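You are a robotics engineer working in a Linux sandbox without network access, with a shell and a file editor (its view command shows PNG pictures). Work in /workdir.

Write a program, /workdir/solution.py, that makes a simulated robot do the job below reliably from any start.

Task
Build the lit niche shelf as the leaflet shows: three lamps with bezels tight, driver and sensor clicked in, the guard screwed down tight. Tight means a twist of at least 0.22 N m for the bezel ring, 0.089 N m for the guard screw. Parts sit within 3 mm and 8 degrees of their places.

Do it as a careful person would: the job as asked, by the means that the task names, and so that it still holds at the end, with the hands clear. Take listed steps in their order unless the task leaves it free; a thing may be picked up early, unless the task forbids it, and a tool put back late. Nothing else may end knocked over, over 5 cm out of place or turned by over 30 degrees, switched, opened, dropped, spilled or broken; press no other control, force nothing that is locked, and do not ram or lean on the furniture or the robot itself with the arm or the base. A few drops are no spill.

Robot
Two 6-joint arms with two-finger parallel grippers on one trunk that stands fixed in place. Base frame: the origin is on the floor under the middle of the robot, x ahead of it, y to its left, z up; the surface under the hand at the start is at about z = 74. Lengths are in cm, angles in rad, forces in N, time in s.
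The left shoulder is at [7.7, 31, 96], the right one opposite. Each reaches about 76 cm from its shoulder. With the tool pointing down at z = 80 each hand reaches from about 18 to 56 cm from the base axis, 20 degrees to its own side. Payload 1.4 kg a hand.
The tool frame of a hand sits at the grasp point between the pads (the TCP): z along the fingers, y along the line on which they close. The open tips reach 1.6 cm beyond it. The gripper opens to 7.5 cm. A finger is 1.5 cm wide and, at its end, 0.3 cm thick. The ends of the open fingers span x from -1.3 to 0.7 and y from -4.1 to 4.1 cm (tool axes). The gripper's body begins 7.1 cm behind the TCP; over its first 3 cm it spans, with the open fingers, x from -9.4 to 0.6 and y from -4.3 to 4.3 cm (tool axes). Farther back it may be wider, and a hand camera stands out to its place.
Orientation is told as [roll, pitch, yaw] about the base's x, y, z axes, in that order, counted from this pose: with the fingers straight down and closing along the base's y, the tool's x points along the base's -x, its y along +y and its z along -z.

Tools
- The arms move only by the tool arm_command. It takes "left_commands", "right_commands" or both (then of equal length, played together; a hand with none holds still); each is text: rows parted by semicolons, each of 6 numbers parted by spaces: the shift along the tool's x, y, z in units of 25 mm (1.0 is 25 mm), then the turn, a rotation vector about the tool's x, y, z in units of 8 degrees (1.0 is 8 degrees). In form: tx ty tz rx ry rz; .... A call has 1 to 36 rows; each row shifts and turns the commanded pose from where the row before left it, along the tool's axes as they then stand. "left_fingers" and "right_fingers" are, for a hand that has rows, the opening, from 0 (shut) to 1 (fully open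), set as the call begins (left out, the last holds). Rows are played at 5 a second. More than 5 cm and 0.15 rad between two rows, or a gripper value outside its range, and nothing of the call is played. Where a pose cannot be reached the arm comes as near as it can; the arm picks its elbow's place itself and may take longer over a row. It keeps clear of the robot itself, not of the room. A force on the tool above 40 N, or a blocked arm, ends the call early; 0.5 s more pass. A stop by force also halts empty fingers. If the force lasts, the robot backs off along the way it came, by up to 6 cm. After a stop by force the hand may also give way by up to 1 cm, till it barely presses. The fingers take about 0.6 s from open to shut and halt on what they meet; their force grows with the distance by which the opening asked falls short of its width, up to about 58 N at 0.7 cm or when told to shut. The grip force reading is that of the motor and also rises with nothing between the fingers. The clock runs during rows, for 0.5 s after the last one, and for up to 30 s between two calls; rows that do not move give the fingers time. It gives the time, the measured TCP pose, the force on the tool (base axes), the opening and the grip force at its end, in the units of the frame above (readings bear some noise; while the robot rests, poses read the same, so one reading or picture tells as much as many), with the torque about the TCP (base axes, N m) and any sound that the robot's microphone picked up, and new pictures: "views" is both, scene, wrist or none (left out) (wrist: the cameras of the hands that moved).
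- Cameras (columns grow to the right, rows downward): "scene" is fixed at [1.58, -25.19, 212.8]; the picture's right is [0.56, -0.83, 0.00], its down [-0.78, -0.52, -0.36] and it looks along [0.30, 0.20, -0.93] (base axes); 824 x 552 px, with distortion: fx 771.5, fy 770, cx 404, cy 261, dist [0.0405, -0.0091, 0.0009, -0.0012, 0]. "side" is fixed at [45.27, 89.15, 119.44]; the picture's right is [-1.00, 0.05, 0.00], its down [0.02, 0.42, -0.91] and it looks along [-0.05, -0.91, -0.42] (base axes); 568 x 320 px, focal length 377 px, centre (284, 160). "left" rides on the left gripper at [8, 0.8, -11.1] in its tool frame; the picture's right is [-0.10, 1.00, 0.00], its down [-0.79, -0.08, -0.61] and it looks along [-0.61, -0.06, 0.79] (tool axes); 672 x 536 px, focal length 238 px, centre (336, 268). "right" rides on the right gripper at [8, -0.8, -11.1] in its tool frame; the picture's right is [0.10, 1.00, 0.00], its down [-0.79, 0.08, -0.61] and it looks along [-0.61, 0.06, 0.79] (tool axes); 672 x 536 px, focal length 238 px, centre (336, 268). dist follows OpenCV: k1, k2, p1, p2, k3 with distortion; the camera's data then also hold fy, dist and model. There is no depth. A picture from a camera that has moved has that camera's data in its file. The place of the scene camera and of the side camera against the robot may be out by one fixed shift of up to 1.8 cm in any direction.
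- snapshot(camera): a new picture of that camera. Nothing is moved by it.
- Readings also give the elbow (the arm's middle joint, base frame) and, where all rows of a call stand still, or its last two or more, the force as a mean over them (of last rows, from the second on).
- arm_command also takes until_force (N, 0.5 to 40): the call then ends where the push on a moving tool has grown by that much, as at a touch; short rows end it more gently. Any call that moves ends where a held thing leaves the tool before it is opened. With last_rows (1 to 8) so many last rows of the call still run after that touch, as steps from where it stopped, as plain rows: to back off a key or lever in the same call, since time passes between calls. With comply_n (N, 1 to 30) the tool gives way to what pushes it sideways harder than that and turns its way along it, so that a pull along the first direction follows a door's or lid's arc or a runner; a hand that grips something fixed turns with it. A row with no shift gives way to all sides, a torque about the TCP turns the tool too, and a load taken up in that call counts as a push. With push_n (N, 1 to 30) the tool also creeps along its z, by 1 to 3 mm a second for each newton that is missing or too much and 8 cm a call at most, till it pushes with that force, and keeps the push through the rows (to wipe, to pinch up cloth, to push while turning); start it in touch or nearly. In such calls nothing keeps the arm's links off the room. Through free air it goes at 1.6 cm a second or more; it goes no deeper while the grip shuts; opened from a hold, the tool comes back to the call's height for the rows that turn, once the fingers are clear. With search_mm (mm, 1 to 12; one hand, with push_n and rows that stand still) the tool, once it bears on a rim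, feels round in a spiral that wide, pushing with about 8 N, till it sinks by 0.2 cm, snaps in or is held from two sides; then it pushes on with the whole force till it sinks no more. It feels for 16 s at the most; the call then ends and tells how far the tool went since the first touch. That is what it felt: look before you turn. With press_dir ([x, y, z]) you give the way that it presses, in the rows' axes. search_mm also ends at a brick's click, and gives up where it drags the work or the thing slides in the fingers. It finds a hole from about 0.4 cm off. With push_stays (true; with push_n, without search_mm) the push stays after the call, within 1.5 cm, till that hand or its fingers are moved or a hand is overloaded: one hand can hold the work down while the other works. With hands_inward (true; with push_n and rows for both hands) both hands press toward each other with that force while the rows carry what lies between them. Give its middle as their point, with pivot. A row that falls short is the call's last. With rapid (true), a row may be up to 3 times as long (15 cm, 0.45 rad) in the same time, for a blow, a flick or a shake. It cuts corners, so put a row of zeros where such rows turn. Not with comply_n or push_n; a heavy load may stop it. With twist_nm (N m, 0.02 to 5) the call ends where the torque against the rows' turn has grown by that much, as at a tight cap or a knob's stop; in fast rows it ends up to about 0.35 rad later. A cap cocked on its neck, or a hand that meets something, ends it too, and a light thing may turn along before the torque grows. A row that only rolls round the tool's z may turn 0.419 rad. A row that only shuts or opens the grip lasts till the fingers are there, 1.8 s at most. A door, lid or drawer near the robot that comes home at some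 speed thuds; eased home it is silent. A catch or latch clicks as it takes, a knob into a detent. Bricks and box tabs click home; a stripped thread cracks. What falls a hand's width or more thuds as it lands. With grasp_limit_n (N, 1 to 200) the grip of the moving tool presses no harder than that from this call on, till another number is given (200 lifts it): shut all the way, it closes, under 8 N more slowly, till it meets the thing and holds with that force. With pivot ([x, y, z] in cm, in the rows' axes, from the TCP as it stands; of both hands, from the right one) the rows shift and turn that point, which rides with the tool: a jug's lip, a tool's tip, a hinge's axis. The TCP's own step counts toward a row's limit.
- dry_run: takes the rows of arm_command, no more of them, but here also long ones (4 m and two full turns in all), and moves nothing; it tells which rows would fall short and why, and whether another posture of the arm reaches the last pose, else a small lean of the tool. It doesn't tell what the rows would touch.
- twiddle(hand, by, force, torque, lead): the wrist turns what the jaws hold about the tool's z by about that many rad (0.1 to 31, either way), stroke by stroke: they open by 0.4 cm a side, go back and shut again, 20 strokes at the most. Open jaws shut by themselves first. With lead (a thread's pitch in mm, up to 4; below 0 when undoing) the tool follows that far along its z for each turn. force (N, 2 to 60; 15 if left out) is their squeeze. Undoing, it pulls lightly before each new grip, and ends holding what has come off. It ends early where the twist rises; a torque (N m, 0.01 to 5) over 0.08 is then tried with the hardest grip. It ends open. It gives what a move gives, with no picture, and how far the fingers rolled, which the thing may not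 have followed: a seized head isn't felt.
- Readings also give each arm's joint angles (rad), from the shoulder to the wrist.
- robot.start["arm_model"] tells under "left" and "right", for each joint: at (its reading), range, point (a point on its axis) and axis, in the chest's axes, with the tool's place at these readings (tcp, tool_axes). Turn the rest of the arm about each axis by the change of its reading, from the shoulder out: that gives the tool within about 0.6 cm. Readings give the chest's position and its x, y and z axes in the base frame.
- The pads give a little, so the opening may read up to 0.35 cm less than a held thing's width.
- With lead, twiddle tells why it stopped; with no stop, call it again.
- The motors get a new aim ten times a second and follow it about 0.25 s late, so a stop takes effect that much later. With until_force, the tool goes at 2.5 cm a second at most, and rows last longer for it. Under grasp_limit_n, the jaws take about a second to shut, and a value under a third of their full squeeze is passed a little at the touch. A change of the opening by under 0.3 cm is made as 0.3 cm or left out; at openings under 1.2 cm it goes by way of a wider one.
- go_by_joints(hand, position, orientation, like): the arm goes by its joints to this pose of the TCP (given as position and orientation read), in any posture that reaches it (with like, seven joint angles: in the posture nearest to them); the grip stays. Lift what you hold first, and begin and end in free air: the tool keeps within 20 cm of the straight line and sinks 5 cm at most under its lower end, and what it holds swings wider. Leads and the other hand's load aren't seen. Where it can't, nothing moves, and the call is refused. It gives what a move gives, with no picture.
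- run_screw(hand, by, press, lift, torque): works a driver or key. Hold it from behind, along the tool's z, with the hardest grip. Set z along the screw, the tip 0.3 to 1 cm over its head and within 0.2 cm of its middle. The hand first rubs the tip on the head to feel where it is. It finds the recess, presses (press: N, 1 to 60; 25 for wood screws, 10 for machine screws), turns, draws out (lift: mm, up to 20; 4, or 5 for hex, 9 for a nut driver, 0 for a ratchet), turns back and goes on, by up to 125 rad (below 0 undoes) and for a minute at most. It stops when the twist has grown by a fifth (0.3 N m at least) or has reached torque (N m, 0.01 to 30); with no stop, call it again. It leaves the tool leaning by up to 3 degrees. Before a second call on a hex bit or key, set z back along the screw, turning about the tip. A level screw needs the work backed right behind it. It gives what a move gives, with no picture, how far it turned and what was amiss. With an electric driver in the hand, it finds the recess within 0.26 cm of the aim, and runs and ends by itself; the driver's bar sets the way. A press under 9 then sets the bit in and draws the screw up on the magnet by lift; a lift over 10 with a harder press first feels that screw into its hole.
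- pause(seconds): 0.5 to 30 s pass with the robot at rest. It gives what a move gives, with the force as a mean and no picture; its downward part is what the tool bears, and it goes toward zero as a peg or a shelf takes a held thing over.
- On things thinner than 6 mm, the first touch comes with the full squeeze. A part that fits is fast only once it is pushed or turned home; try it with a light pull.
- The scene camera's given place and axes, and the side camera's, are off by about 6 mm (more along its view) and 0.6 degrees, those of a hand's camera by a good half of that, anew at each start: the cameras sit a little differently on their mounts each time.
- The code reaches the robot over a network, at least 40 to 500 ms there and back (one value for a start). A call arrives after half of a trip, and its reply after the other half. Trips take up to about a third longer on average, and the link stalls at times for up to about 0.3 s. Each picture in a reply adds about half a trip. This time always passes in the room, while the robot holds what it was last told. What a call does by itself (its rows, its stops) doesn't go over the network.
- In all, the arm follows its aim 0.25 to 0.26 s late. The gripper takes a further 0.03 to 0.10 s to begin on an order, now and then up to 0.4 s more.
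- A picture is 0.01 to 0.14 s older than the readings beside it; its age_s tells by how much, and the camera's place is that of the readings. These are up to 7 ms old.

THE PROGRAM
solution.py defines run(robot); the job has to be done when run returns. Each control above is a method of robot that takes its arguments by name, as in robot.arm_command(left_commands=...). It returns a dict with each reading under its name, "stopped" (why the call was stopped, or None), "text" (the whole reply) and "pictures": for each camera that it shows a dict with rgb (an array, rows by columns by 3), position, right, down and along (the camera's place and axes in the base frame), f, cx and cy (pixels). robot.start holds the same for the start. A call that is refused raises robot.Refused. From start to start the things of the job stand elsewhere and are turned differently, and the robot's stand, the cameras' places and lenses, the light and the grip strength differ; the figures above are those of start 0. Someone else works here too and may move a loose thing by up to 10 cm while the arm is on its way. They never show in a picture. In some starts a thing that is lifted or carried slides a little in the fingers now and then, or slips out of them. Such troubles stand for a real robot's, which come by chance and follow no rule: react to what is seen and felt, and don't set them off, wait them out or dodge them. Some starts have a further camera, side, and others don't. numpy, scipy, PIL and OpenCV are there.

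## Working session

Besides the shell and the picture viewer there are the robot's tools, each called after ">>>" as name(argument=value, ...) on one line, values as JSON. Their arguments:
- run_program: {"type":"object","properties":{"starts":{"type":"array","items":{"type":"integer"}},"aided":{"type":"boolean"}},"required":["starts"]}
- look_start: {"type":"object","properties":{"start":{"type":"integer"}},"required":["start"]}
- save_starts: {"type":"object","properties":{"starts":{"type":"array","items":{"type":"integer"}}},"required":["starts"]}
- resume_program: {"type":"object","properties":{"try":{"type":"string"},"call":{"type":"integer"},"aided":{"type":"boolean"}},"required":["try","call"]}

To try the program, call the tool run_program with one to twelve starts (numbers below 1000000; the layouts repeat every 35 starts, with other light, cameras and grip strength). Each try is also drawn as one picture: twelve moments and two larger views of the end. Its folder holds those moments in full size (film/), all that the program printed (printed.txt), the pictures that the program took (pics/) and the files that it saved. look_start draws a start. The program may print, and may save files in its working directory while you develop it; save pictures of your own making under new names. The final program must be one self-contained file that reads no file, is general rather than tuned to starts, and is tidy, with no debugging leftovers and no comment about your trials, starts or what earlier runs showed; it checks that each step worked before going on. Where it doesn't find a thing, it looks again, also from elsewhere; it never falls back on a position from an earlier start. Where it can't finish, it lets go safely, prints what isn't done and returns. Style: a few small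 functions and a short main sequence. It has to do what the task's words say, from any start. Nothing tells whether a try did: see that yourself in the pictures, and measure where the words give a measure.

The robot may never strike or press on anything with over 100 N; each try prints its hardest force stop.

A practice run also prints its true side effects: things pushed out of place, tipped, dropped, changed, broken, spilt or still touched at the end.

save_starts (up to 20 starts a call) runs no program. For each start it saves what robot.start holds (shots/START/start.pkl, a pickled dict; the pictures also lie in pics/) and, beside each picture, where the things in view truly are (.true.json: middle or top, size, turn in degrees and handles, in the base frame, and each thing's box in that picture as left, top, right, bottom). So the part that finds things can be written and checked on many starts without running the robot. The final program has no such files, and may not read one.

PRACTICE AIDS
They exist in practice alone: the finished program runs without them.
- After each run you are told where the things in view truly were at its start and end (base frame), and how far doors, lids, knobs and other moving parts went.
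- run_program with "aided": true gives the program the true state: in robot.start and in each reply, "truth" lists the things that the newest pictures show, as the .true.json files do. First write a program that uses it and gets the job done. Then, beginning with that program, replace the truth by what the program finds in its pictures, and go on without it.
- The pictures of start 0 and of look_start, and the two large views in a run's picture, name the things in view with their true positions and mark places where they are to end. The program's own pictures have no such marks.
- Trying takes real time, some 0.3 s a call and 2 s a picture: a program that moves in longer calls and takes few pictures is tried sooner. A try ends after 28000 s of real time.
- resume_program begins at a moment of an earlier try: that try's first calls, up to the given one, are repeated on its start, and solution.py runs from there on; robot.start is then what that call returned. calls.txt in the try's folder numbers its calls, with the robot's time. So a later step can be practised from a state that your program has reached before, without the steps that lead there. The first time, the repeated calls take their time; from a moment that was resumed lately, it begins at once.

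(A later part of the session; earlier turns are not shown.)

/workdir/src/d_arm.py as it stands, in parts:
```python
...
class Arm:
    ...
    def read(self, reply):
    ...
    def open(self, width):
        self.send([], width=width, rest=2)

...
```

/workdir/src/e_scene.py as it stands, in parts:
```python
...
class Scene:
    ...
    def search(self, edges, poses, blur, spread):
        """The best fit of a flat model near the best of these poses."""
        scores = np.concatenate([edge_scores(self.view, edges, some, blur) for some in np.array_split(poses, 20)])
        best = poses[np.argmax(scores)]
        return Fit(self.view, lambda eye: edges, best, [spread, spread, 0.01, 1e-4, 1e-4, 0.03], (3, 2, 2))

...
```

```bash
cd /workdir; cat src/d_arm.py src/f_rig.py
```

```text
# ---------------------------------------------------------------- one arm

OPEN = 7.5
CLEAR = 81.3
STIFFNESS = np.array([80.0, 80.0, 80.0, 10.0, 10.0, 10.0])
BACKLASH = np.array([1.7, 0, 0, 0, 0, 0.5]) / 1000
RUN_IN = np.outer([4, 4, 3.2, 2.4, 1.8, 1.3, 0.9, 0.6, 0.3, 0], [-6, -10, -12, 10, -8, -6]) / 1000
MOST_BIAS = np.repeat([0.7, 0.02], 3)
# An arm's errors: the zeros of its six joints, then a shift and a tilt of the whole arm.
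USUAL_ERRORS = np.array([0, 0.005, 0, 0, 0, 0, 0, 0, 0.3, 0, -0.012])
ERROR_SPREAD = np.array([0.012, 0.009, 0.009, 0.05, 0.035, 0.05, 3, 3, 3, 0.006, 0.006])


class Arm:
    """An arm with soft joints. `q` are its joints as read, `aim` as commanded, `pose` is where the tool truly is."""

    def __init__(self, robot, side):
        self.robot, self.side, self.sign = robot, side, SIDES[side]
        self.shoulder = np.array([6.0, 30 * self.sign])
        self.mount = CAMERA[side]
        self.set_errors(USUAL_ERRORS)
        self.q, self.play, self.bias = None, np.zeros(6), np.zeros(6)
        self.load = None        # what it holds, as a part whose pose is in the tool's frame
        self.origin = None      # the pose of the tool at which that was taken
        self.weight = 0.0
        self.parked = self.clicked = False
        self.read(robot.start)
        self.aim = self.q

    def set_errors(self, errors):
        middle = move(42, 20 * self.sign, 82)
        self.offset, self.frame = errors[:6], middle @ pose_of(np.r_[errors[6:], 0]) @ inv(middle)

    def first_doubt(self):
        """The covariance of its errors, which leave the tool within a centimetre or so in front of the robot."""
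        sure = np.diag(1 / ERROR_SPREAD ** 2)
        for x, y in ((30, 10), (48, 10), (48, 35), (30, 45)):
            J = 100 * jacobian(inverse(hand_at([x, y * self.sign, 82], 0), self.sign), self.sign)[:3]
            J = np.c_[J, np.eye(3), np.cross([X, Y], [x - 42, (y - 20) * self.sign, 0]).T]
            sure += J.T @ J / 0.7 ** 2
        return np.linalg.inv(sure)

    def read(self, reply):
        tool = move(*reply[self.side + "_position"])
        tool[:3, :3] = Rotation.from_euler("xyz", reply[self.side + "_orientation"]).as_matrix()
        q = inverse(tool @ DOWN, self.sign)
        if self.q is not None:
            self.play = np.clip(self.play + self.q - q, -BACKLASH, BACKLASH)
        self.q, self.reply = q, reply
        self.width, self.squeeze = reply[self.side + "_width"], reply[self.side + "_grasp_force"]

    def slack(self, q):
        """What the true joint angles have over the readings: zero errors and sag."""
        s, e, w, r = np.moveaxis(q[..., 1:5], -1, 0)
        reach = UPPER_ARM * np.sin(s) - FOREARM[0] * np.sin(-s - e) - FOREARM[2] * np.cos(s + e)
        return self.offset + np.stack([0 * s, 0.00026 * (reach - 33), 0 * s, 0.011 * np.sin(s + e + w),
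                                       0.0107 * np.cos(r), 0 * s], -1)

    @property
    def joints(self):
        return self.q + self.slack(self.q) + self.play

    @property
    def pose(self):
        return self.frame @ forward(self.joints, self.sign)

    @property
    def holds(self):
        return self.load is not None and self.width > 0.7 * self.load.kind.width - 0.35

    def margins(self, poses):
        """The angle that each joint has left at these poses, then the hand's room from the body (dm)."""
        q = inverse(inv(self.frame) @ poses, self.sign)
        both = np.array([q - self.slack(q), inverse(poses, self.sign)])
        room = (body_clearance(forward(both[0], self.sign)) - 0.7) / 10
        return np.concatenate([np.minimum(both - LOW, HIGH - both).min(0), room[..., None]], -1)

    def within_reach(self, T, margin=0.13):
        """The pose, shifted as far as is needed to leave elbow and wrist this angle and to clear the body."""
        back = np.r_[self.shoulder - T[:2, 3], 0] / norm(self.shoulder - T[:2, 3])
        while self.margins(T)[2:4].min() < margin and norm(self.shoulder - T[:2, 3]) > 20:
            T = move(*0.2 * back) @ T
        while self.margins(T)[6] < margin and T[0, 3] < 36:
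            T = move(0.2, 0, 0.1) @ T
        return T

    def aim_at(self, T, push=0.0):
        """The joint command that brings the tool to a pose, where it then pushes down with this many N."""
        T = self.within_reach(move(*self.bias[:3]) @ swung(T, self.bias[3:]), 0.02)
        true = inverse(inv(self.frame) @ T, self.sign)
        bend = jacobian(true, self.sign)[2] * (self.weight - push) / STIFFNESS
        return np.clip(true - self.slack(true) + bend, LOW + 0.005, HIGH - 0.005)

    def send(self, aims, width=None, rest=0, **options):
        """Command these joint angles one after the other."""
        rows = []
        for aim in aims:
            n = int(abs(aim - self.aim).max() / 0.25) + 1
            while True:
                poses = [forward(q, self.sign) for q in np.linspace(self.aim, aim, n + 1)]
                steps = np.array([step_of(inv(a) @ b) for a, b in zip(poses, poses[1:])])
                excess = max(norm(steps[:, :3]).max() / 4, norm(steps[:, 3:]).max() / 0.14)
                if excess <= 1:
                    break
                n = int(n * excess) + 1
            rows += list(steps)
            self.aim = aim
        self.run_rows(rows + [np.zeros(6)] * rest, width, **options)

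    def call(self, control, **arguments):
        try:
            self.read(control(**arguments))
        except self.robot.Refused as refusal:
            self.aim = self.q
            raise Stopped(f"a move of the {self.side} arm was refused") from refusal

    def run_rows(self, rows, width=None, **options):
        self.parked = False
        if width is not None:
            options[self.side + "_fingers"] = float(np.clip(width / OPEN, 0, 1))
        rows = [" ".join(f"{v:.6f}" for v in row / np.repeat([2.5, np.radians(8)], 3)) for row in rows]
        for first in range(0, len(rows), 36):
            self.call(self.robot.arm_command, **{self.side + "_commands": ";".join(rows[first:first + 36])}, **options)
            trace("send", self)
            self.clicked |= "snap" in self.reply["text"] or "click" in self.reply["text"]
            if self.reply["stopped"] or "out of reach" in self.reply["text"]:
                self.aim = self.q
                raise Stopped(f"the {self.side} arm was stopped: {self.reply['stopped'] or 'out of reach'}")

    def straight(self, goal, step=2.0, **options):
        here = self.pose
        whole = step_of(inv(here) @ goal)
        n = int(max(norm(whole[:3]) / step, norm(whole[3:]) / 0.1)) + 1
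        self.send([self.aim_at(between(here, goal, t)) for t in np.arange(1, n + 1) / n], **options)

    def aloft(self, T):
        """The pose, raised till the hand and its load clear all that stands on the table."""
        points = hand_points(self.width)
        if self.load:
            points = np.r_[points, carry(self.load.pose, self.load.kind.outline())]
        return self.within_reach(raised(T, max(0, CLEAR - carry(T, points)[:, 2].min())))

    def travel(self, goal, **options):
        """Go up, across and down."""
        if self.margins(self.within_reach(goal, 0.02)).min() < -0.06:
            raise Unreachable(f"the {self.side} arm can't reach where it should go")
        here = self.pose
        whole = step_of(inv(here) @ goal)
        if norm(whole[3:]) < 0.1 and norm((goal - here)[:2, 3]) < 2.5 and goal[2, 3] > here[2, 3] - 1:
            return self.straight(goal, **options)
        ends = [inverse(self.aloft(T), self.sign) for T in (here, goal)]
        path = [self.aloft(forward(q, self.sign)) for q in np.linspace(*ends, int(abs(ends[1] - ends[0]).max() / 0.11) + 2)]
        path = [path[0]] * int(path[0][2, 3] > here[2, 3] + 1) + path + [path[-1]] * int(path[-1][2, 3] > goal[2, 3] + 1)
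        self.bias = self.bias / 2
        self.send([self.aim_at(T) for T in path + [goal]], **options)

    def lower(self, goal, last=0.0):
        """Come down on a pose, the last cm in a straight line; gives the tool's miss.

        All joints run in the same way each time, so that their friction always holds them back alike.
        """
        top, here = raised(goal, last), self.pose
        path = [self.aim_at(raised(here, top[2, 3] + 1 - here[2, 3]))] * int(here[2, 3] < top[2, 3] - 0.3)
        path += list(np.clip(self.aim_at(top) + RUN_IN, LOW + 0.005, HIGH - 0.005))
        path += [self.aim_at(raised(goal, z)) for z in np.linspace(last, 0, int(np.ceil(last / 0.3)) + 1)[1:]]
        self.send(path, rest=1)
        pose = self.pose
        return np.r_[(pose - goal)[:3, 3], goal[:3, :3] @ step_of(inv(goal) @ pose)[3:]]

    def rehearse(self, goal, within=0.07, tries=3):
        """Come down in free air, to learn by how much the tool misses."""
        for k in range(tries):
            miss = self.lower(goal)
            trace("rehearse", miss * [10, 10, 10, 57, 57, 57])
            good = norm(miss[:3] * [1, 1, 0.4]) < within
            self.bias = np.clip(self.bias - miss * np.repeat([0.85, 0.6], 3) / (1 + 0.7 * k + good), -MOST_BIAS, MOST_BIAS)
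            if good:
                break

    def feel(self, T, over):
        """By how much the hand is held up when it comes down on a pose."""
        self.travel(raised(T, over + 1))
        self.rehearse(raised(T, over + 0.4), within=0.12, tries=2)
        return self.lower(raised(T, -0.5), over + 0.9)[2] - 0.5

    def press(self, force, at=None, rest=1, **options):
        self.send([self.aim_at(self.pose if at is None else at, force)], rest=rest, **options)

    def open(self, width):
        self.send([], width=width, rest=2)

    def shut(self, force):
        """Close the fingers gently, then squeeze with this many N."""
        self.send([], width=0, rest=4, grasp_limit_n=min(force, 12))
        for more in (0, 3, -3, 150):
            if self.squeeze > min(0.8 * force, 40) or self.width < 0.3:
                break
            self.send([], width=0, rest=2, grasp_limit_n=min(force + more, 200))

    def jump(self, goal):
        """Go to a pose by the joints, which also makes the commanded pose known again after a stop."""
        self.bias = np.zeros(6)
        aim = self.aim_at(goal)
        told = forward(aim, self.sign)
        angles = Rotation.from_matrix((told @ DOWN)[:3, :3]).as_euler("xyz")
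        self.call(self.robot.go_by_joints, hand=self.side, position=told[:3, 3].tolist(), orientation=angles.tolist())
        self.aim = self.q if self.reply["stopped"] else aim

    def park(self):
        """Go out of the scene camera's way."""
        if not self.parked:
            goal = hand_at([22, 50 * self.sign, 92], 0.8 * self.sign)
            if self.pose[2, 3] < 90:
                self.travel(raised(goal, -1))
            self.jump(goal)
            self.parked = True

    def viewpoint(self, point, swing=0.0, height=6.0):
        """A pose from which the hand's camera sees this point well."""
        way = point[:2] - self.shoulder
        tilt = np.clip((norm(way) - 40) / 36, 0, 0.65)
        return self.within_reach(hand_at(point + height * Z, np.arctan2(way[1], way[0]) + swing, tilt), 0.2)

    def look(self):
        self.send([], rest=1, views="wrist")
        view = View(self.reply["pictures"][self.side], self.pose @ self.mount)
        for sign in (-1, 1):
            for part in (np.r_[FINGER_INSIDE[:6], FINGER_OUTSIDE[:5]],
                         np.r_[FINGER_INSIDE[4:], FINGER_OUTSIDE[4:], FINGER_ROOT]):
                view.hide(carry(self.pose, on_finger(part, self.width, sign)))
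        view.hide(carry(self.pose, [[x, y, -6.2] for x in (0.3, -40) for y in (-7, 7)] + [[6, y, -14] for y in (-7, 7)]))
        return view

    def outline(self):
        """Sets of points whose hulls cover the arm."""
        frames, cube = links(self.joints, self.sign), shifted(move(), *[(-4.5, 4.5)] * 3)[:, :3, 3]
        limbs = [np.r_[frames[a][:3, 3] + cube, frames[b][:3, 3] + cube] for a, b in ((0, 2), (2, 3), (3, 5))]
        return limbs + [carry(self.pose, [[x, y, z] for x, z in ((1, 2), (-10, -6), (11, -10), (0, -18)) for y in (-5.5, 5.5)])]

    def calibrate_camera(self, picture):
        """Find how the camera sits on the hand, from the outline of the fingers."""
        view, edges = View(picture, CAMERA[self.side]), finger_edges(self.width)
        poses = shifted(move(), span(0.9, 0.1), span(0.9, 0.1), span(0.6, 0.3))
        start = poses[np.argmax(edge_scores(view, edges[::2], poses))]
        fit = Fit(view, lambda eye: edges, move(), [0.3] * 3 + [0.005] * 3, (5, 3, 2, 2, 2), start)
        trace("camera", self.side, fit.share, step_of(fit.pose))
        if fit.share > 0.75:
            self.mount = inv(fit.pose) @ CAMERA[self.side]
        return fit.share > 0.75


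# ---------------------------------------------------------------- both arms and what is known of the table

class Rig:
    """The arms, the shelf and the parts. A Kalman filter over the arms' errors and the shelf's place
    ties the arms and the cameras together."""

    def __init__(self, robot):
        self.robot = robot
        self.arms = [Arm(robot, side) for side in SIDES]
        self.state = np.r_[USUAL_ERRORS, USUAL_ERRORS, 0, 0, 0]
        self.doubt = block_diag(*[arm.first_doubt() for arm in self.arms], np.eye(3))
        self.scene_shift = np.zeros(3)
        self.fitted = []        # parts on the shelf, with their poses in its frame
        self.loose = []         # what the scene camera takes for parts, the likeliest first
        self.strays = []        # parts that were let go somewhere and should be looked for there first
        self.misses = []        # poses of the tool at which a grasp has failed
        self.corners = []       # places beside which a tray has been pushed away
        self.troubles = 0       # how often the present step has gone wrong
        self.edge = self.trays = self.clutter = self.bare = None

    @property
    def shelf(self):
        return move(*self.state[-3:-1], SHELF_TOP) @ turn(self.state[-1] * Z)

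    def put_shelf(self, T, shift, angle):
        self.state[-3:] = *T[:2, 3], yaw_of(T)
        self.doubt[-3:], self.doubt[:, -3:] = 0, 0
        self.doubt[-3:, -3:] = np.diag([shift, shift, angle]) ** 2

    def set_state(self, state):
        self.state = state
        for arm, errors in zip(self.arms, state[:-3].reshape(2, -1)):
            arm.set_errors(errors)

    def learn(self, arm, seen, vagueness):
        """Take in that this arm's camera sees the shelf at the pose `seen`."""
        relative, before = inv(arm.pose) @ seen, self.state
        noise = (vagueness * np.diag([0.08, 0.08, 0.08, 0.004, 0.004, 0.002])) ** 2
        self.doubt += np.diag(([0.001] * 6 + [0.04] * 3 + [0] * 2) * 2 + [0.1, 0.1, 0.005]) ** 2

        def miss(state):
            self.set_state(state)
            return step_of(relative @ inv(self.shelf) @ arm.pose)

        state = before
        for _ in range(2):
            r = miss(state)
            H = np.array([(r - miss(state + 1e-5 * e)) / 1e-5 for e in np.eye(len(state))]).T
            gain = self.doubt @ H.T @ np.linalg.inv(H @ self.doubt @ H.T + noise)
            state = before + gain @ (r + H @ (state - before))
        self.doubt = self.doubt - gain @ H @ self.doubt
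        trace("learn", arm.side, miss(before) * [10, 10, 10, 57, 57, 57], miss(state) * [10, 10, 10, 57, 57, 57])
        self.set_state(state)

    def shelf_edges(self, eye):
        """The edges of the shelf and of the parts on it, as far as they are in sight."""
        edges = SHELF_EDGES
        for part in self.fitted:
            if part.kind is not SCREW:
                edges = unhidden(edges, eye, part.pose, part.kind.half, part.kind.radius + 0.15)
                edges = np.r_[edges, placed(part.pose, part.kind.edges(carry(inv(part.pose), eye)))]
        return edges

    def find_shelf(self, view, reach, angle):
        """The shelf as this picture shows it, searched within this many cm and rad of where it was."""
        step = max(0.12, reach / 14)
        poses = np.concatenate([shifted(self.shelf @ turn(a * Z), span(reach, step), span(reach, step))
                                for a in span(angle, 0.03)])
        scores = edge_scores(view, self.shelf_edges(carry(inv(self.shelf), view.eye))[::3], poses, 1.5 + reach / 3)
        spread = [reach / 3] * 3 + [angle / 3] * 3
        fits = [Fit(view, self.shelf_edges, self.shelf, spread, (8, 6, 4, 3, 2, 2) if reach > 1.5 else (4, 3, 2), poses[k])
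                for k in np.argsort(-scores)[:1 + 5 * (reach > 1.5)]]
        return max(fits, key=lambda fit: fit.score)

    def sight_shelf(self, arm, view, covered=None):
        """Learn from this picture of the arm's camera; gives the shelf's pose as that picture shows it."""
        view, covered = copy(view), Part(arm.load.kind, arm.pose @ arm.load.pose) if arm.load else covered
        if covered:
            view.free = view.free.copy()
            view.hide(carry(covered.pose, covered.kind.outline()), 4)
        for reach, angle, share, count in ((1.2, 0.03, 0.45, 35), (3, 0.12, 0.55, 60)):
            fit = self.find_shelf(view, reach, angle)
            trace("shelf", reach, fit.count, round(fit.share, 2))
            if fit.share > share and fit.count > count:
                relative = inv(arm.pose) @ fit.pose
                if norm((fit.pose - self.shelf)[:2, 3]) > 0.7 and self.trays:
                    self.put_shelf(fit.pose, 0.5, 0.03)
                self.learn(arm, fit.pose, max(1, 140 / fit.count))
                return arm.pose @ relative
        raise Trouble("the shelf is not where it was")

    def nearest(self, point):
        return min(self.arms, key=lambda arm: norm(point[:2] - arm.shoulder))

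    def use(self, arm):
        """Have the other arm stand aside."""
        for other in self.arms:
            if other is not arm:
                other.park()
        return arm

    def scene(self):
        self.use(None)
        view = View(self.robot.snapshot(camera="scene")["pictures"]["scene"])
        view.pose[:3, 3] += self.scene_shift
        for arm in self.arms:
            for points in arm.outline():
                view.hide(points)
        return Scene(view)

    def study_shelf(self, swings=(0.0, -0.7, 0.7)):
        for arm in self.arms:
            for swing in swings:
                self.use(arm).travel(arm.viewpoint(self.shelf[:3, 3], swing * arm.sign, 8), width=OPEN)
                self.sight_shelf(arm, arm.look())

    def calibrate(self):
        """Find the shelf and the table, and learn the arms' and the cameras' errors."""
        for arm in self.arms:
            arm.calibrate_camera(self.robot.start["pictures"][arm.side])
        scene = self.scene()
        seen, edge = scene.shelf(self.shelf_edges), scene.table_edge()
        self.put_shelf(seen, 1.5, 0.015)
        self.study_shelf()
        self.scene_shift = (self.shelf - seen)[:3, 3]
        self.edge, *self.trays = [move(*self.scene_shift) @ T for T in [edge] + scene.trays(edge, seen)]

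    def refind_shelf(self):
        seen = self.scene().shelf(self.shelf_edges, self.shelf)
        if norm(step_of(inv(self.shelf) @ seen) * [1, 1, 0, 0, 0, 15]) > 1.2:
            self.put_shelf(seen, 1.0, 0.02)
            self.study_shelf()

    def wanted(self, kind):
        return len(kind.seats) - sum(part.kind is kind for part in self.fitted)

    def seated(self, kind, seat):
        return next((part for part in self.fitted if part.kind is kind and part.distance(seat[:3, 3]) == 0), None)

    def missed(self, part):
        """How often the hands have failed where this part lies."""
        return sum(part.distance(T[:3, 3]) < 1.5 for T in self.misses)

    def on_shelf(self):
        return [Part(SHELF, self.shelf)] + [Part(part.kind, self.shelf @ part.pose) for part in self.fitted]

    def surface(self, point):
        """The height of what lies under a point: shelf, tray or table."""
        if gap(self.shelf, SHELF.half, point) == 0:
            return SHELF_TOP
        return TRAY_TOP if any(gap(T, TRAY, point) < 0.3 for T in self.trays) else TABLE

    def sweep(self):
        """The table as the hands' cameras show it from above."""
        for arm in self.arms:
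            for x, y in ((10, 18), (32, 18), (32, 42), (10, 42)):
                self.use(arm).travel(arm.viewpoint(carry(self.edge, [x, y * arm.sign, 0]), 0, 14), width=OPEN)
                yield Scene(arm.look())

    def survey(self, closely=False):
        """See where the loose parts may be and what else stands on the table."""
        scene, found = self.scene(), []
        shelf, *fitted = self.on_shelf()
        where = (carry(inv(self.edge), level(TABLE))[..., 0] > 0.5) & (FROM_SHOULDER < 77)
        for part in fitted:
            where &= part.distance(GRID) > 0.8
        for each in self.sweep() if closely else [scene]:
            for kind in filter(self.wanted, PARTS):
                spots = each.spots(kind, self.wanted(kind) + (12 if kind is SCREW else 2), where)
                if kind.leans and kind is not BEZEL and not closely:    # one that leans may show as just a pale blob
                    blob = [(PALE, 0, 0.7 * kind.radius), (SHADED, kind.radius + 1.2, kind.radius + 1.8)]
                    spots += [(score / 8, T) for score, T in each.spots(kind, 10, where, blob) if score > 0.45]
                for score, T in spots:
                    height = 0.5 if kind is SCREW else kind.height
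                    T[:3, 3] = on_level(each.view, T[:3, 3], self.surface(T[:3, 3]) + height)
                    surface = self.surface(T[:3, 3])
                    found.append((score / (3 if surface == SHELF_TOP else 1.5 if surface > TABLE and kind is SCREW else 1), Part(kind, T)))
        self.loose = []
        for _, part in sorted(found, key=lambda each: -each[0]):
            if all(other.kind is not part.kind or other.distance(part.middle) > 0.5 for other in self.loose):
                self.loose.append(part)
        self.clutter = scene.clutter() * where * (shelf.distance(GRID) > 2.5)
        self.bare = where & (likeness(scene.tones, SHADED) > 0.3) & scene.free

    def likely(self):
        return [part for kind in PARTS for part in [p for p in self.loose if p.kind is kind][:self.wanted(kind)]]
```

```bash
cd /workdir; for s in 0 7 13 19 20 34; do echo "== $s"; grep -h "TWIST\|standing" runs/043_start$s/out.txt | cut -c6-140; done
```

```text
== 0
   TWIST run 0.04 free grip 45.2 0.78 turned 0.94 tq 0.0 0.05 lag -5 8
   TWIST run 0.07 free grip 43.3 0.78 turned 0.95 tq -0.03 0.06 lag -3 3
   TWIST run 0.1 free grip 43.4 0.78 turned 0.95 tq 0.0 0.07 lag -3 5
   standing -0.9490465655002822 -0.31209341842441063
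   standing -0.6658610709183677 -0.39419129759721727
   TWIST tight 0.07 STOP grip 58.0 0.75 turned 0.01 tq 0.0 -0.07 lag 7 0
   TWIST tight 0.1 STOP grip 44.5 0.75 turned 0.15 tq 0.0 -0.02 lag 7 0
   TWIST tight 0.13 STOP grip 48.2 0.75 turned 0.20 tq 0.0 0.03 lag -2 0
   TWIST tight 0.17 STOP grip 58.3 0.75 turned 0.24 tq -0.05 0.03 lag -4 0
   TWIST tight 0.22 free grip 46.9 0.78 turned 0.93 tq 0.04 0.11 lag -3 19
   TWIST tight 0.13 free grip 27.2 0.78 turned 0.94 tq 0.0 0.01 lag 2 16
   TWIST tight 0.17 free grip 12.5 0.81 turned 0.95 tq 0.0 0.1 lag 1 12
   standing 0.07214202741835152 -0.1271936296669196
== 7
   TWIST run 0.04 STOP grip 41.7 0.8 turned 0.64 tq -0.01 0.01 lag -1 0
   TWIST run 0.07 free grip 41.8 0.78 turned 0.94 tq 0.03 0.05 lag 5 15
   TWIST run 0.1 free grip 42.2 0.78 turned 0.94 tq 0.01 0.09 lag 4 20
   standing 0.1918089808863499 0.48120719399278755
   TWIST tight 0.07 STOP grip 42.2 0.78 turned 0.02 tq -0.01 -0.04 lag -5 0
   TWIST tight 0.1 STOP grip 43.8 0.74 turned 0.01 tq 0.02 0.02 lag -0 0
   TWIST tight 0.13 STOP grip 41.9 0.78 turned 0.84 tq -0.03 -0.02 lag -5 0
   TWIST tight 0.17 free grip 42.5 0.74 turned 0.94 tq 0.04 0.07 lag 0 17
   TWIST tight 0.22 free grip 51.9 0.78 turned 0.93 tq -0.01 0.09 lag 2 24
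   TWIST tight 0.13 free grip 12.6 0.8 turned 0.95 tq 0.0 0.05 lag 1 12
   TWIST tight 0.17 free grip 9.6 0.84 turned 0.95 tq -0.04 0.02 lag 1 9
   standing 0.39690695858865865 0.3263697497088458
== 13
   TWIST run 0.04 STOP grip 43.6 0.78 turned 0.22 tq 0.0 0.01 lag -7 0
   TWIST run 0.07 STOP grip 43.4 0.79 turned 0.66 tq -0.02 -0.02 lag -2 0
   TWIST run 0.1 free grip 46.3 0.78 turned 0.95 tq 0.03 0.04 lag 1 10
   standing -0.7398599540334772 -0.25062695052980644
   TWIST tight 0.07 STOP grip 43.6 0.78 turned 0.05 tq -0.01 -0.03 lag 5 0
   TWIST tight 0.1 STOP grip 43.4 0.77 turned 0.64 tq -0.02 0.03 lag 3 0
   TWIST tight 0.13 free grip 43.3 0.77 turned 0.94 tq -0.01 0.05 lag 2 22
   TWIST tight 0.17 free grip 47.0 0.77 turned 0.94 tq 0.01 0.06 lag 4 17
   TWIST tight 0.22 free grip 43.4 0.77 turned 0.93 tq -0.02 0.08 lag 3 26
   TWIST tight 0.13 free grip 48.6 0.77 turned 0.93 tq 0.03 0.12 lag 2 24
   TWIST tight 0.17 free grip 48.8 0.77 turned 0.94 tq 0.04 0.08 lag 8 26
   standing 0.340212670819966 0.28641994596654285
== 19
   TWIST run 0.04 STOP grip 41.9 0.79 turned 0.36 tq 0.02 0.0 lag 3 0
   TWIST run 0.07 STOP grip 42.8 0.8 turned 0.73 tq 0.0 0.0 lag 0 0
   TWIST run 0.1 free grip 42.6 0.79 turned 0.94 tq -0.01 0.06 lag -2 17
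   standing 0.06339186034523436 -0.1802348003391785
   TWIST tight 0.07 STOP grip 43.3 0.75 turned 0.01 tq 0.03 -0.04 lag 5 0
   TWIST tight 0.1 free grip 42.9 0.74 turned 0.94 tq 0.01 0.11 lag -1 18
   TWIST tight 0.13 STOP grip 44.4 0.75 turned 0.88 tq -0.03 0.04 lag -1 0
   TWIST tight 0.17 free grip 43.1 0.74 turned 0.93 tq -0.02 0.13 lag -3 25
   TWIST tight 0.22 free grip 44.2 0.74 turned 0.93 tq 0.01 0.13 lag 1 32
   TWIST tight 0.13 free grip 16.8 0.8 turned 0.94 tq -0.02 0.07 lag 4 17
   TWIST tight 0.17 free grip 20.6 0.79 turned 0.95 tq -0.02 0.13 lag 7 17
   standing -0.14980935418861918 -0.0945751261323835
== 20
   TWIST run 0.04 STOP grip 44.3 0.8 turned 0.32 tq 0.01 -0.03 lag 2 0
   TWIST run 0.07 STOP grip 42.3 0.8 turned 0.43 tq 0.0 0.03 lag -0 0
   TWIST run 0.1 STOP grip 44.7 0.8 turned 0.68 tq 0.02 -0.09 lag 0 0
   standing -0.8242309698150052 -0.18654809543662054
   standing -0.9357401896984641 -0.0872453529490258
   TWIST tight 0.07 STOP grip 60.1 0.76 turned 0.03 tq -0.01 -0.08 lag -5 0
   TWIST tight 0.1 STOP grip 46.1 0.76 turned 0.38 tq 0.02 0.05 lag 13 0
   TWIST tight 0.13 STOP grip 47.5 0.8 turned 0.43 tq 0.02 -0.01 lag 1 0
   TWIST tight 0.17 free grip 47.9 0.72 turned 0.93 tq -0.03 0.11 lag -3 18
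   TWIST tight 0.22 free grip 60.2 0.72 turned 0.94 tq 0.0 0.18 lag 2 15
   TWIST tight 0.13 STOP grip 46.6 0.72 turned 0.28 tq -0.02 0.01 lag 2 0
   TWIST tight 0.17 free grip 50.1 0.76 turned 0.94 tq 0.01 0.09 lag 3 17
   standing 0.15251487722309776 -0.1910554334990877
   standing -0.3468451917970583 -0.14666795934530796
== 34
   TWIST run 0.04 STOP grip 43.5 0.77 turned 0.56 tq 0.0 0.02 lag 5 0
   TWIST run 0.07 STOP grip 43.0 0.8 turned 0.78 tq -0.01 0.01 lag 1 0
   TWIST run 0.1 free grip 43.4 0.77 turned 0.95 tq 0.0 0.0 lag -1 9
   standing -0.09292032405525674 -0.030862867707242003
   standing 0.022333254699304916 0.35023745305792886
   standing -0.14438896766733933 0.36682388667088617
```

View /workdir/start0/pics/000_scene.png

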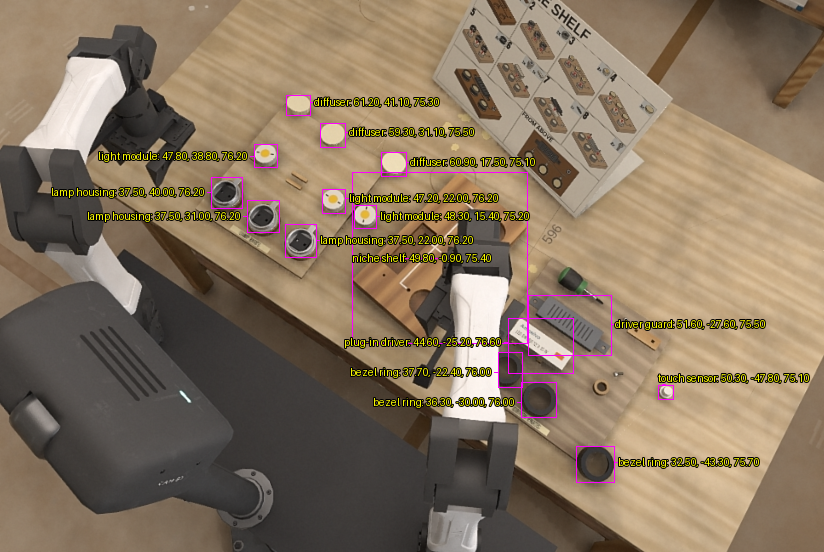

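```bash
cd /workdir; cat > t89.py <<'E'
import sys,re,glob
for d in sorted(glob.glob('runs/%s_start*'%sys.argv[1])):
    L=open(d+'/out.txt').read().split('\n'); on=False; out=[]; cur=None
    for l in L:
        if '===== ' in l:
            on='fix-screw' in l
            if on: out.append([])
        if not on: continue
        m=re.search(r'stroke ([\d.]+) ([\d.]+) ([\d.]+)',l)
        if m: cur=m.groups()
        m=re.search(r'end ([\d.]+) ([\d.]+) ([\d.]+) \[(.*?)\] twists \[(.*)\]',l)
        if m: out[-1].append('%d:%s(%d,%.2f,z%s)'%(float(cur[0]),m.group(5).strip(),float(m.group(3)),float(m.group(2)),m.group(4).split()[2]))
    for o in out: print(d[-7:], ' '.join(o))
E
python3 t89.py 043
```

```text
_start0 0:16(44,0.78,z1.5) 2:18(46,0.78,z1.3) 7:15(41,0.78,z1.3) 10:17(42,0.78,z1.8) 13:17(43,0.78,z1.2) 16:23(44,0.78,z1.2) 20:21(46,0.78,z1.4) 23:29(43,0.78,z1.1) 26:23(46,0.78,z0.2) 29:30(46,0.78,z0.4) 32:27(45,0.78,z0.8) 35:38(45,0.78,z0.9) 38:40(43,0.78,z0.1) 41:15(37,0.75,z1.3) 45:18(48,0.72,z1.2) 48:22(49,0.75,z1.6)
_start0 0:6(43,0.78,z1.) 3:21(44,0.78,z1.3) 6:7(43,0.78,z1.2) 9:10(44,0.78,z1.2) 12:12(46,0.78,z2.5) 14:15(46,0.78,z1.3) 17:16(42,0.78,z1.) 20:15(45,0.78,z0.6) 23:15(46,0.78,z0.7) 26:10(43,0.78,z1.3) 29:17(43,0.78,z1.1) 32:14(43,0.78,z1.1) 35:11(49,0.72,z1.6) 38:17(43,0.78,z0.5) 41:16(44,0.78,z1.2) 44:10(47,0.72,z1.5) 47:15(47,0.72,z2.1)
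start13 0:28(44,0.78,z1.9) 1:25(44,0.80,z1.2) 4:16(47,0.78,z0.9) 7:11(43,0.77,z1.3) 9:12(44,0.77,z2.2) 11:17(44,0.78,z1.8) 14:7(43,0.78,z1.8) 16:17(44,0.78,z1.4) 18:17(46,0.77,z1.1) 21:4(46,0.78,z0.9) 23:15(46,0.78,z0.8) 25:17(45,0.77,z1.1) 28:16(46,0.77,z1.) 30:10(47,0.77,z2.5) 32:9(45,0.74,z2.2) 35:24(48,0.74,z2.2) 37:26(43,0.78,z0.9) 39:22(45,0.78,z0.8) 42:29(47,0.74,z1.7) 44:21(46,0.78,z0.9)
start13 0:13(46,0.77,z1.4) 3:15(47,0.78,z0.9) 6:17(44,0.78,z1.1) 9:14(44,0.77,z1.3) 12:18(44,0.78,z1.4) 15:16(44,0.78,z1.6) 18:14(44,0.78,z1.8) 21:19(47,0.77,z1.3) 25:13(42,0.78,z1.3) 28:19(43,0.78,z2.2) 31:19(42,0.78,z1.6) 34:25(45,0.74,z2.4) 37:26(42,0.74,z2.3) 40:31(45,0.77,z1.4) 43:33(48,0.73,z2.5)
start19 0:30(52,0.80,z1.2) 2:20(42,0.79,z1.3) 6:21(42,0.78,z1.6) 9:17(42,0.79,z1.7) 12:14(41,0.78,z0.3) 15:12(42,0.77,z0.3) 18:14(42,0.79,z1.6) 21:13(41,0.78,z1.7) 24:13(41,0.78,z1.6) 27:12(43,0.78,z1.1) 30:15(42,0.78,z0.6) 33:13(42,0.79,z0.5) 36:24(41,0.77,z0.2) 39:15(42,0.74,z1.6) 42:20(42,0.74,z1.7) 45:18(43,0.74,z2.2)
start19 0:13(43,0.79,z1.1) 3:19(42,0.79,z1.3) 6:17(37,0.78,z0.6) 9:12(42,0.79,z1.3) 12:9(36,0.78,z1.3) 14:9(42,0.78,z0.7) 17:6(42,0.78,z0.9) 20:12(41,0.78,z1.9) 23:11(41,0.78,z0.7) 26:16(42,0.78,z1.) 29:11(42,0.78,z1.7) 32:10(41,0.76,z2.6) 35:20(44,0.77,z2.9) 38:16(42,0.78,z1.4) 41:17(42,0.78,z1.2) 44:9(43,0.79,z1.1) 47:12(43,0.76,z2.)
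start20 0:32(40,0.80,z1.8) 1:33(44,0.80,z1.9) 4:38(47,0.80,z1.9) 6:28(46,0.80,z1.9) 9:17(46,0.80,z1.5) 11:24(44,0.80,z1.9) 13:20(47,0.80,z1.3) 16:14(43,0.80,z1.7) 18:11(44,0.80,z1.9) 20:6(43,0.76,z2.9) 23:10(43,0.76,z2.1) 25:7(47,0.76,z1.8) 28:8(47,0.76,z2.6) 30:7(44,0.80,z2.8) 32:3(44,0.72,z3.4) 35:0(50,0.72,z3.4) 37:15(48,0.76,z1.7) 39:17(49,0.76,z1.7) 41:13(47,0.76,z2.) 43:17(60,0.72,z2.1) 46:13(49,0.76,z2.2)
start20 0:25(45,0.80,z0.7) 1:19(44,0.80,z1.1) 2:21(44,0.80,z1.6) 4:23(45,0.80,z1.4) 5:25(47,0.80,z1.3) 7:21(44,0.80,z1.4) 8:20(43,0.80,z1.4) 10:16(44,0.80,z1.3) 11:21(46,0.80,z1.7) 12:12(44,0.80,z1.7) 14:22(47,0.80,z1.4) 15:19(45,0.76,z2.1) 17:14(44,0.80,z1.8) 18:15(47,0.76,z2.) 20:17(44,0.80,z2.1) 21:13(47,0.80,z2.3) 22:15(42,0.80,z3.6) 24:15(47,0.76,z3.4) 25:20(45,0.80,z2.9) 27:16(47,0.80,z3.3) 28:14(44,0.80,z3.8) 30:23(47,0.72,z4.1) 31:32(46,0.76,z0.8) 32:20(44,0.76,z0.6) 34:29(45,0.80,z1.) 35:32(44,0.80,z1.) 37:41(41,0.80,z1.2) 38:34(44,0.80,z1.) 40:43(44,0.72,z2.1) 41:19(36,0.80,z0.8) 42:14(45,0.80,z1.3) 44:20(47,0.76,z1.4) 45:21(48,0.76,z1.4) 47:22(43,0.76,z1.3) 48:20(43,0.76,z1.2) 50:27(47,0.76,z1.6)
start34 0:36(42,0.80,z1.4) 1:26(45,0.77,z1.3) 5:20(44,0.80,z1.3) 7:33(45,0.80,z1.) 8:26(43,0.77,z0.8) 10:16(44,0.77,z1.6) 11:2(43,0.77,z3.1) 13:15(43,0.77,z1.3) 14:1(43,0.77,z2.4) 16:7(43,0.77,z1.6) 17:5(44,0.77,z2.) 19:8(44,0.77,z3.) 21:8(43,0.77,z2.) 22:3(44,0.77,z3.7) 24:-2(43,0.77,z2.5) 25:1(43,0.77,z-9.1) 27:13(44,0.77,z1.8) 28:12(44,0.77,z1.5) 30:9(43,0.77,z0.9) 31:4(44,0.77,z0.3) 33:3(45,0.77,z0.7) 35:0(43,0.77,z0.6) 36:14(44,0.77,z0.5) 38:14(38,0.77,z0.7) 39:22(44,0.77,z1.4) 41:19(45,0.77,z1.2) 42:15(44,0.77,z1.3) 44:17(45,0.77,z1.2) 46:18(41,0.77,z0.8) 47:14(44,0.77,z1.)
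start34 0:6(44,0.77,z0.9) 2:7(45,0.77,z0.9) 5:6(43,0.80,z0.6) 8:2(44,0.77,z1.2) 11:7(44,0.77,z0.6) 14:12(44,0.77,z0.9) 17:10(44,0.80,z0.9) 20:4(42,0.77,z1.2) 22:9(43,0.77,z0.5) 25:7(42,0.77,z1.5) 28:14(44,0.77,z0.7) 31:15(42,0.80,z1.2) 34:12(37,0.77,z1.) 37:18(44,0.77,z0.4) 40:19(41,0.77,z1.1) 42:22(44,0.77,z0.9) 45:24(44,0.77,z0.8)
_start7 0:25(42,0.78,z1.1) 2:27(42,0.78,z1.1) 7:11(42,0.78,z0.2) 10:11(42,0.78,z0.5) 13:7(42,0.78,z2.5) 16:11(41,0.78,z2.6) 19:8(42,0.78,z1.2) 22:6(41,0.78,z0.9) 25:3(42,0.78,z1.8) 28:-1(41,0.78,z1.8) 31:-5(42,0.78,z0.9) 34:-7(41,0.78,z0.9) 37:-7(41,0.74,z1.) 41:10(42,0.78,z0.5) 44:11(42,0.78,z0.5)
_start7 0:15(41,0.80,z1.5) 1:12(42,0.80,z1.7) 2:15(42,0.80,z1.6) 4:20(43,0.80,z1.5) 5:8(41,0.78,z2.) 7:4(42,0.80,z1.8) 8:-5(41,0.80,z2.8) 10:9(42,0.78,z1.7) 11:1(41,0.78,z2.2) 12:-3(42,0.78,z3.2) 14:-5(41,0.78,z2.6) 15:3(42,0.80,z1.3) 17:-7(41,0.78,z1.7) 18:-3(42,0.78,z1.5) 20:-6(41,0.78,z1.7) 21:-4(42,0.80,z3.4) 22:-9(42,0.78,z3.8) 24:-10(41,0.78,z4.7) 25:-17(42,0.78,z2.6) 27:-11(42,0.78,z2.9) 28:-14(42,0.76,z4.3) 30:8(42,0.78,z1.2) 31:13(42,0.78,z1.4) 32:6(42,0.78,z1.5) 34:9(41,0.78,z1.4) 35:10(41,0.80,z1.6) 37:14(42,0.78,z1.5) 38:11(41,0.78,z1.4) 40:14(42,0.78,z1.2) 41:11(42,0.78,z1.6) 42:8(42,0.78,z1.4) 44:6(42,0.78,z1.1) 45:5(42,0.78,z1.5)
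```

```bash
cd /workdir; cat o.sh t83.py; ./o.sh 043_11 200 252 'learn\|shelf 1\|rehearse' 170
```

```text
#!/bin/bash
# o.sh run_start from to [exclude regex]: print out.txt of runs/<run>_start<n>, e.g. o.sh 036_1 48 200
d=/workdir/runs/${1%_*}_start${1#*_}; awk -v n=${2:-0} -v m=${3:-99999} '(($1+0>=n)&&($1+0<=m))||(m==99999 && !($1~/^[0-9]+$/))' $d/out.txt | grep -v "${4:-learn\|shelf 1.2\|stops so far}" | sed 's/  */ /g; s/\[ /[/g; s/ \]/]/g' | cut -c1-${5:-170}
from pv import *
def show(run,side,rng,names,near):
    tp=tape0('runs/'+run)
    for i in rng:
        n,a,r=tp[i]
        t=[(x['name'].split()[-1],x['centre'],x.get('foot_top_z')) for x in r.get('truth') or [] if any(k in x['name'] for k in names) and norm(np.array(x['centre'][:2])-near)<4.5]
        print(i,np.round(r.get(side+'_position',0),1),r.get(side+'_width'),r.get(side+'_contact_force'),t)
if __name__=='__main__':
    show('042_start34','right',range(647,656),('bezel','diffuser'),[42,0.5])
    show('042_start19','left',range(333,342),('diffuser',),[42,9])
 200 shut 3.55 28.1
 204 load False 0.94 64 [-0.1 -0. -0.7 0.1 -1.1 -0.1]
 208 load False 0.97 66 [0.1 -0. -0.3 0. -0.6 0.1]
 209 off seat [0.4 1.5 10.4] [-0.4 -0.3 -0.1]
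 211 load False 0.96 65 [0. -0. -0.4 0.1 -0.8 -0.1]
 211 off seat [0.2 2.2 10.5] [-0.8 -1. -0.1]
 215 load False 0.99 67 [0. -0. -0.1 0.1 -0.5 -0.]
 216 off seat [1. 1.2 10.7] [-0.2 -0.3 0.1]
 218 load False 0.94 64 [-0. -0. -0.2 0.2 -0.7 0.]
 218 off seat [0.3 1.9 10.8] [-0.8 -0.7 -0.2]
 222 track plug-in driver 1.0 [-0. 0. 0.5] tilt 6.0
 222 check plug-in driver [-0.5 2.2 0.] 5.2826596880039745 [0.3 -6.4 -0.4]
 222 ## driver0 OK 100
 222 ===== fix-driver at 594 07:52:19 cpu 56
 229 press 8 [3.7 1.8 7.6] [1.3, -1.0, 12.5] False
 230 press 15 [3.6 1.3 7.] [-1.1, -2.2, 20.2] False
 231 press 21 [3.7 0.9 6.3] [1.6, 0.0, 26.3] False
 232 press 26 [2.7 -0.4 4.5] [-0.6, -2.4, 29.7] False
 233 press 30 [1.2 -1.6 1.] [0.3, -1.8, 32.6] False
 234 press 34 [1.2 -1.8 0.6] [-1.2, -0.9, 36.4] False
 235 ! 619.0 right ['stopped in row 2 (right hand): the force on the tool passed its limit at 42 N (the readings are from after the stop); the commanded pose is now the m
 235 TROUBLE the right arm was stopped: stopped in row 2 (right hand): the force on the tool passed its limit at 42 N (the readings are from after the stop); the commande
 241 scene shelf 0.8264840182648402
 244 track plug-in driver 1.0 [-0.1 0.2 0.6] tilt 6.0
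 244 check plug-in driver [0.9 4.3 0.] 6.067170595010509 [0.9 -6. -0.4]
 244 ## fix-driver OK 44
 244 ===== driver0 at 637 07:52:56 cpu 57
 249 examine plug-in driver right [33.2 -3.8 76.2] 1.0 [-0.1 0.3 0.9] tilt 6.0
 252 track plug-in driver 1.0 [-0.1 0.2 0.6] tilt 6.0
 252 check plug-in driver [0.9 4.5 0.] 6.2930241866455106 [1.3 -5.7 -0.5]
 252 plan plug-in driver [33.2 -3.6 78.7] tilt 6.0 left direct inf best inf take inf hand tilt 30.0 None
 252 TROUBLE no hand reaches far enough
```

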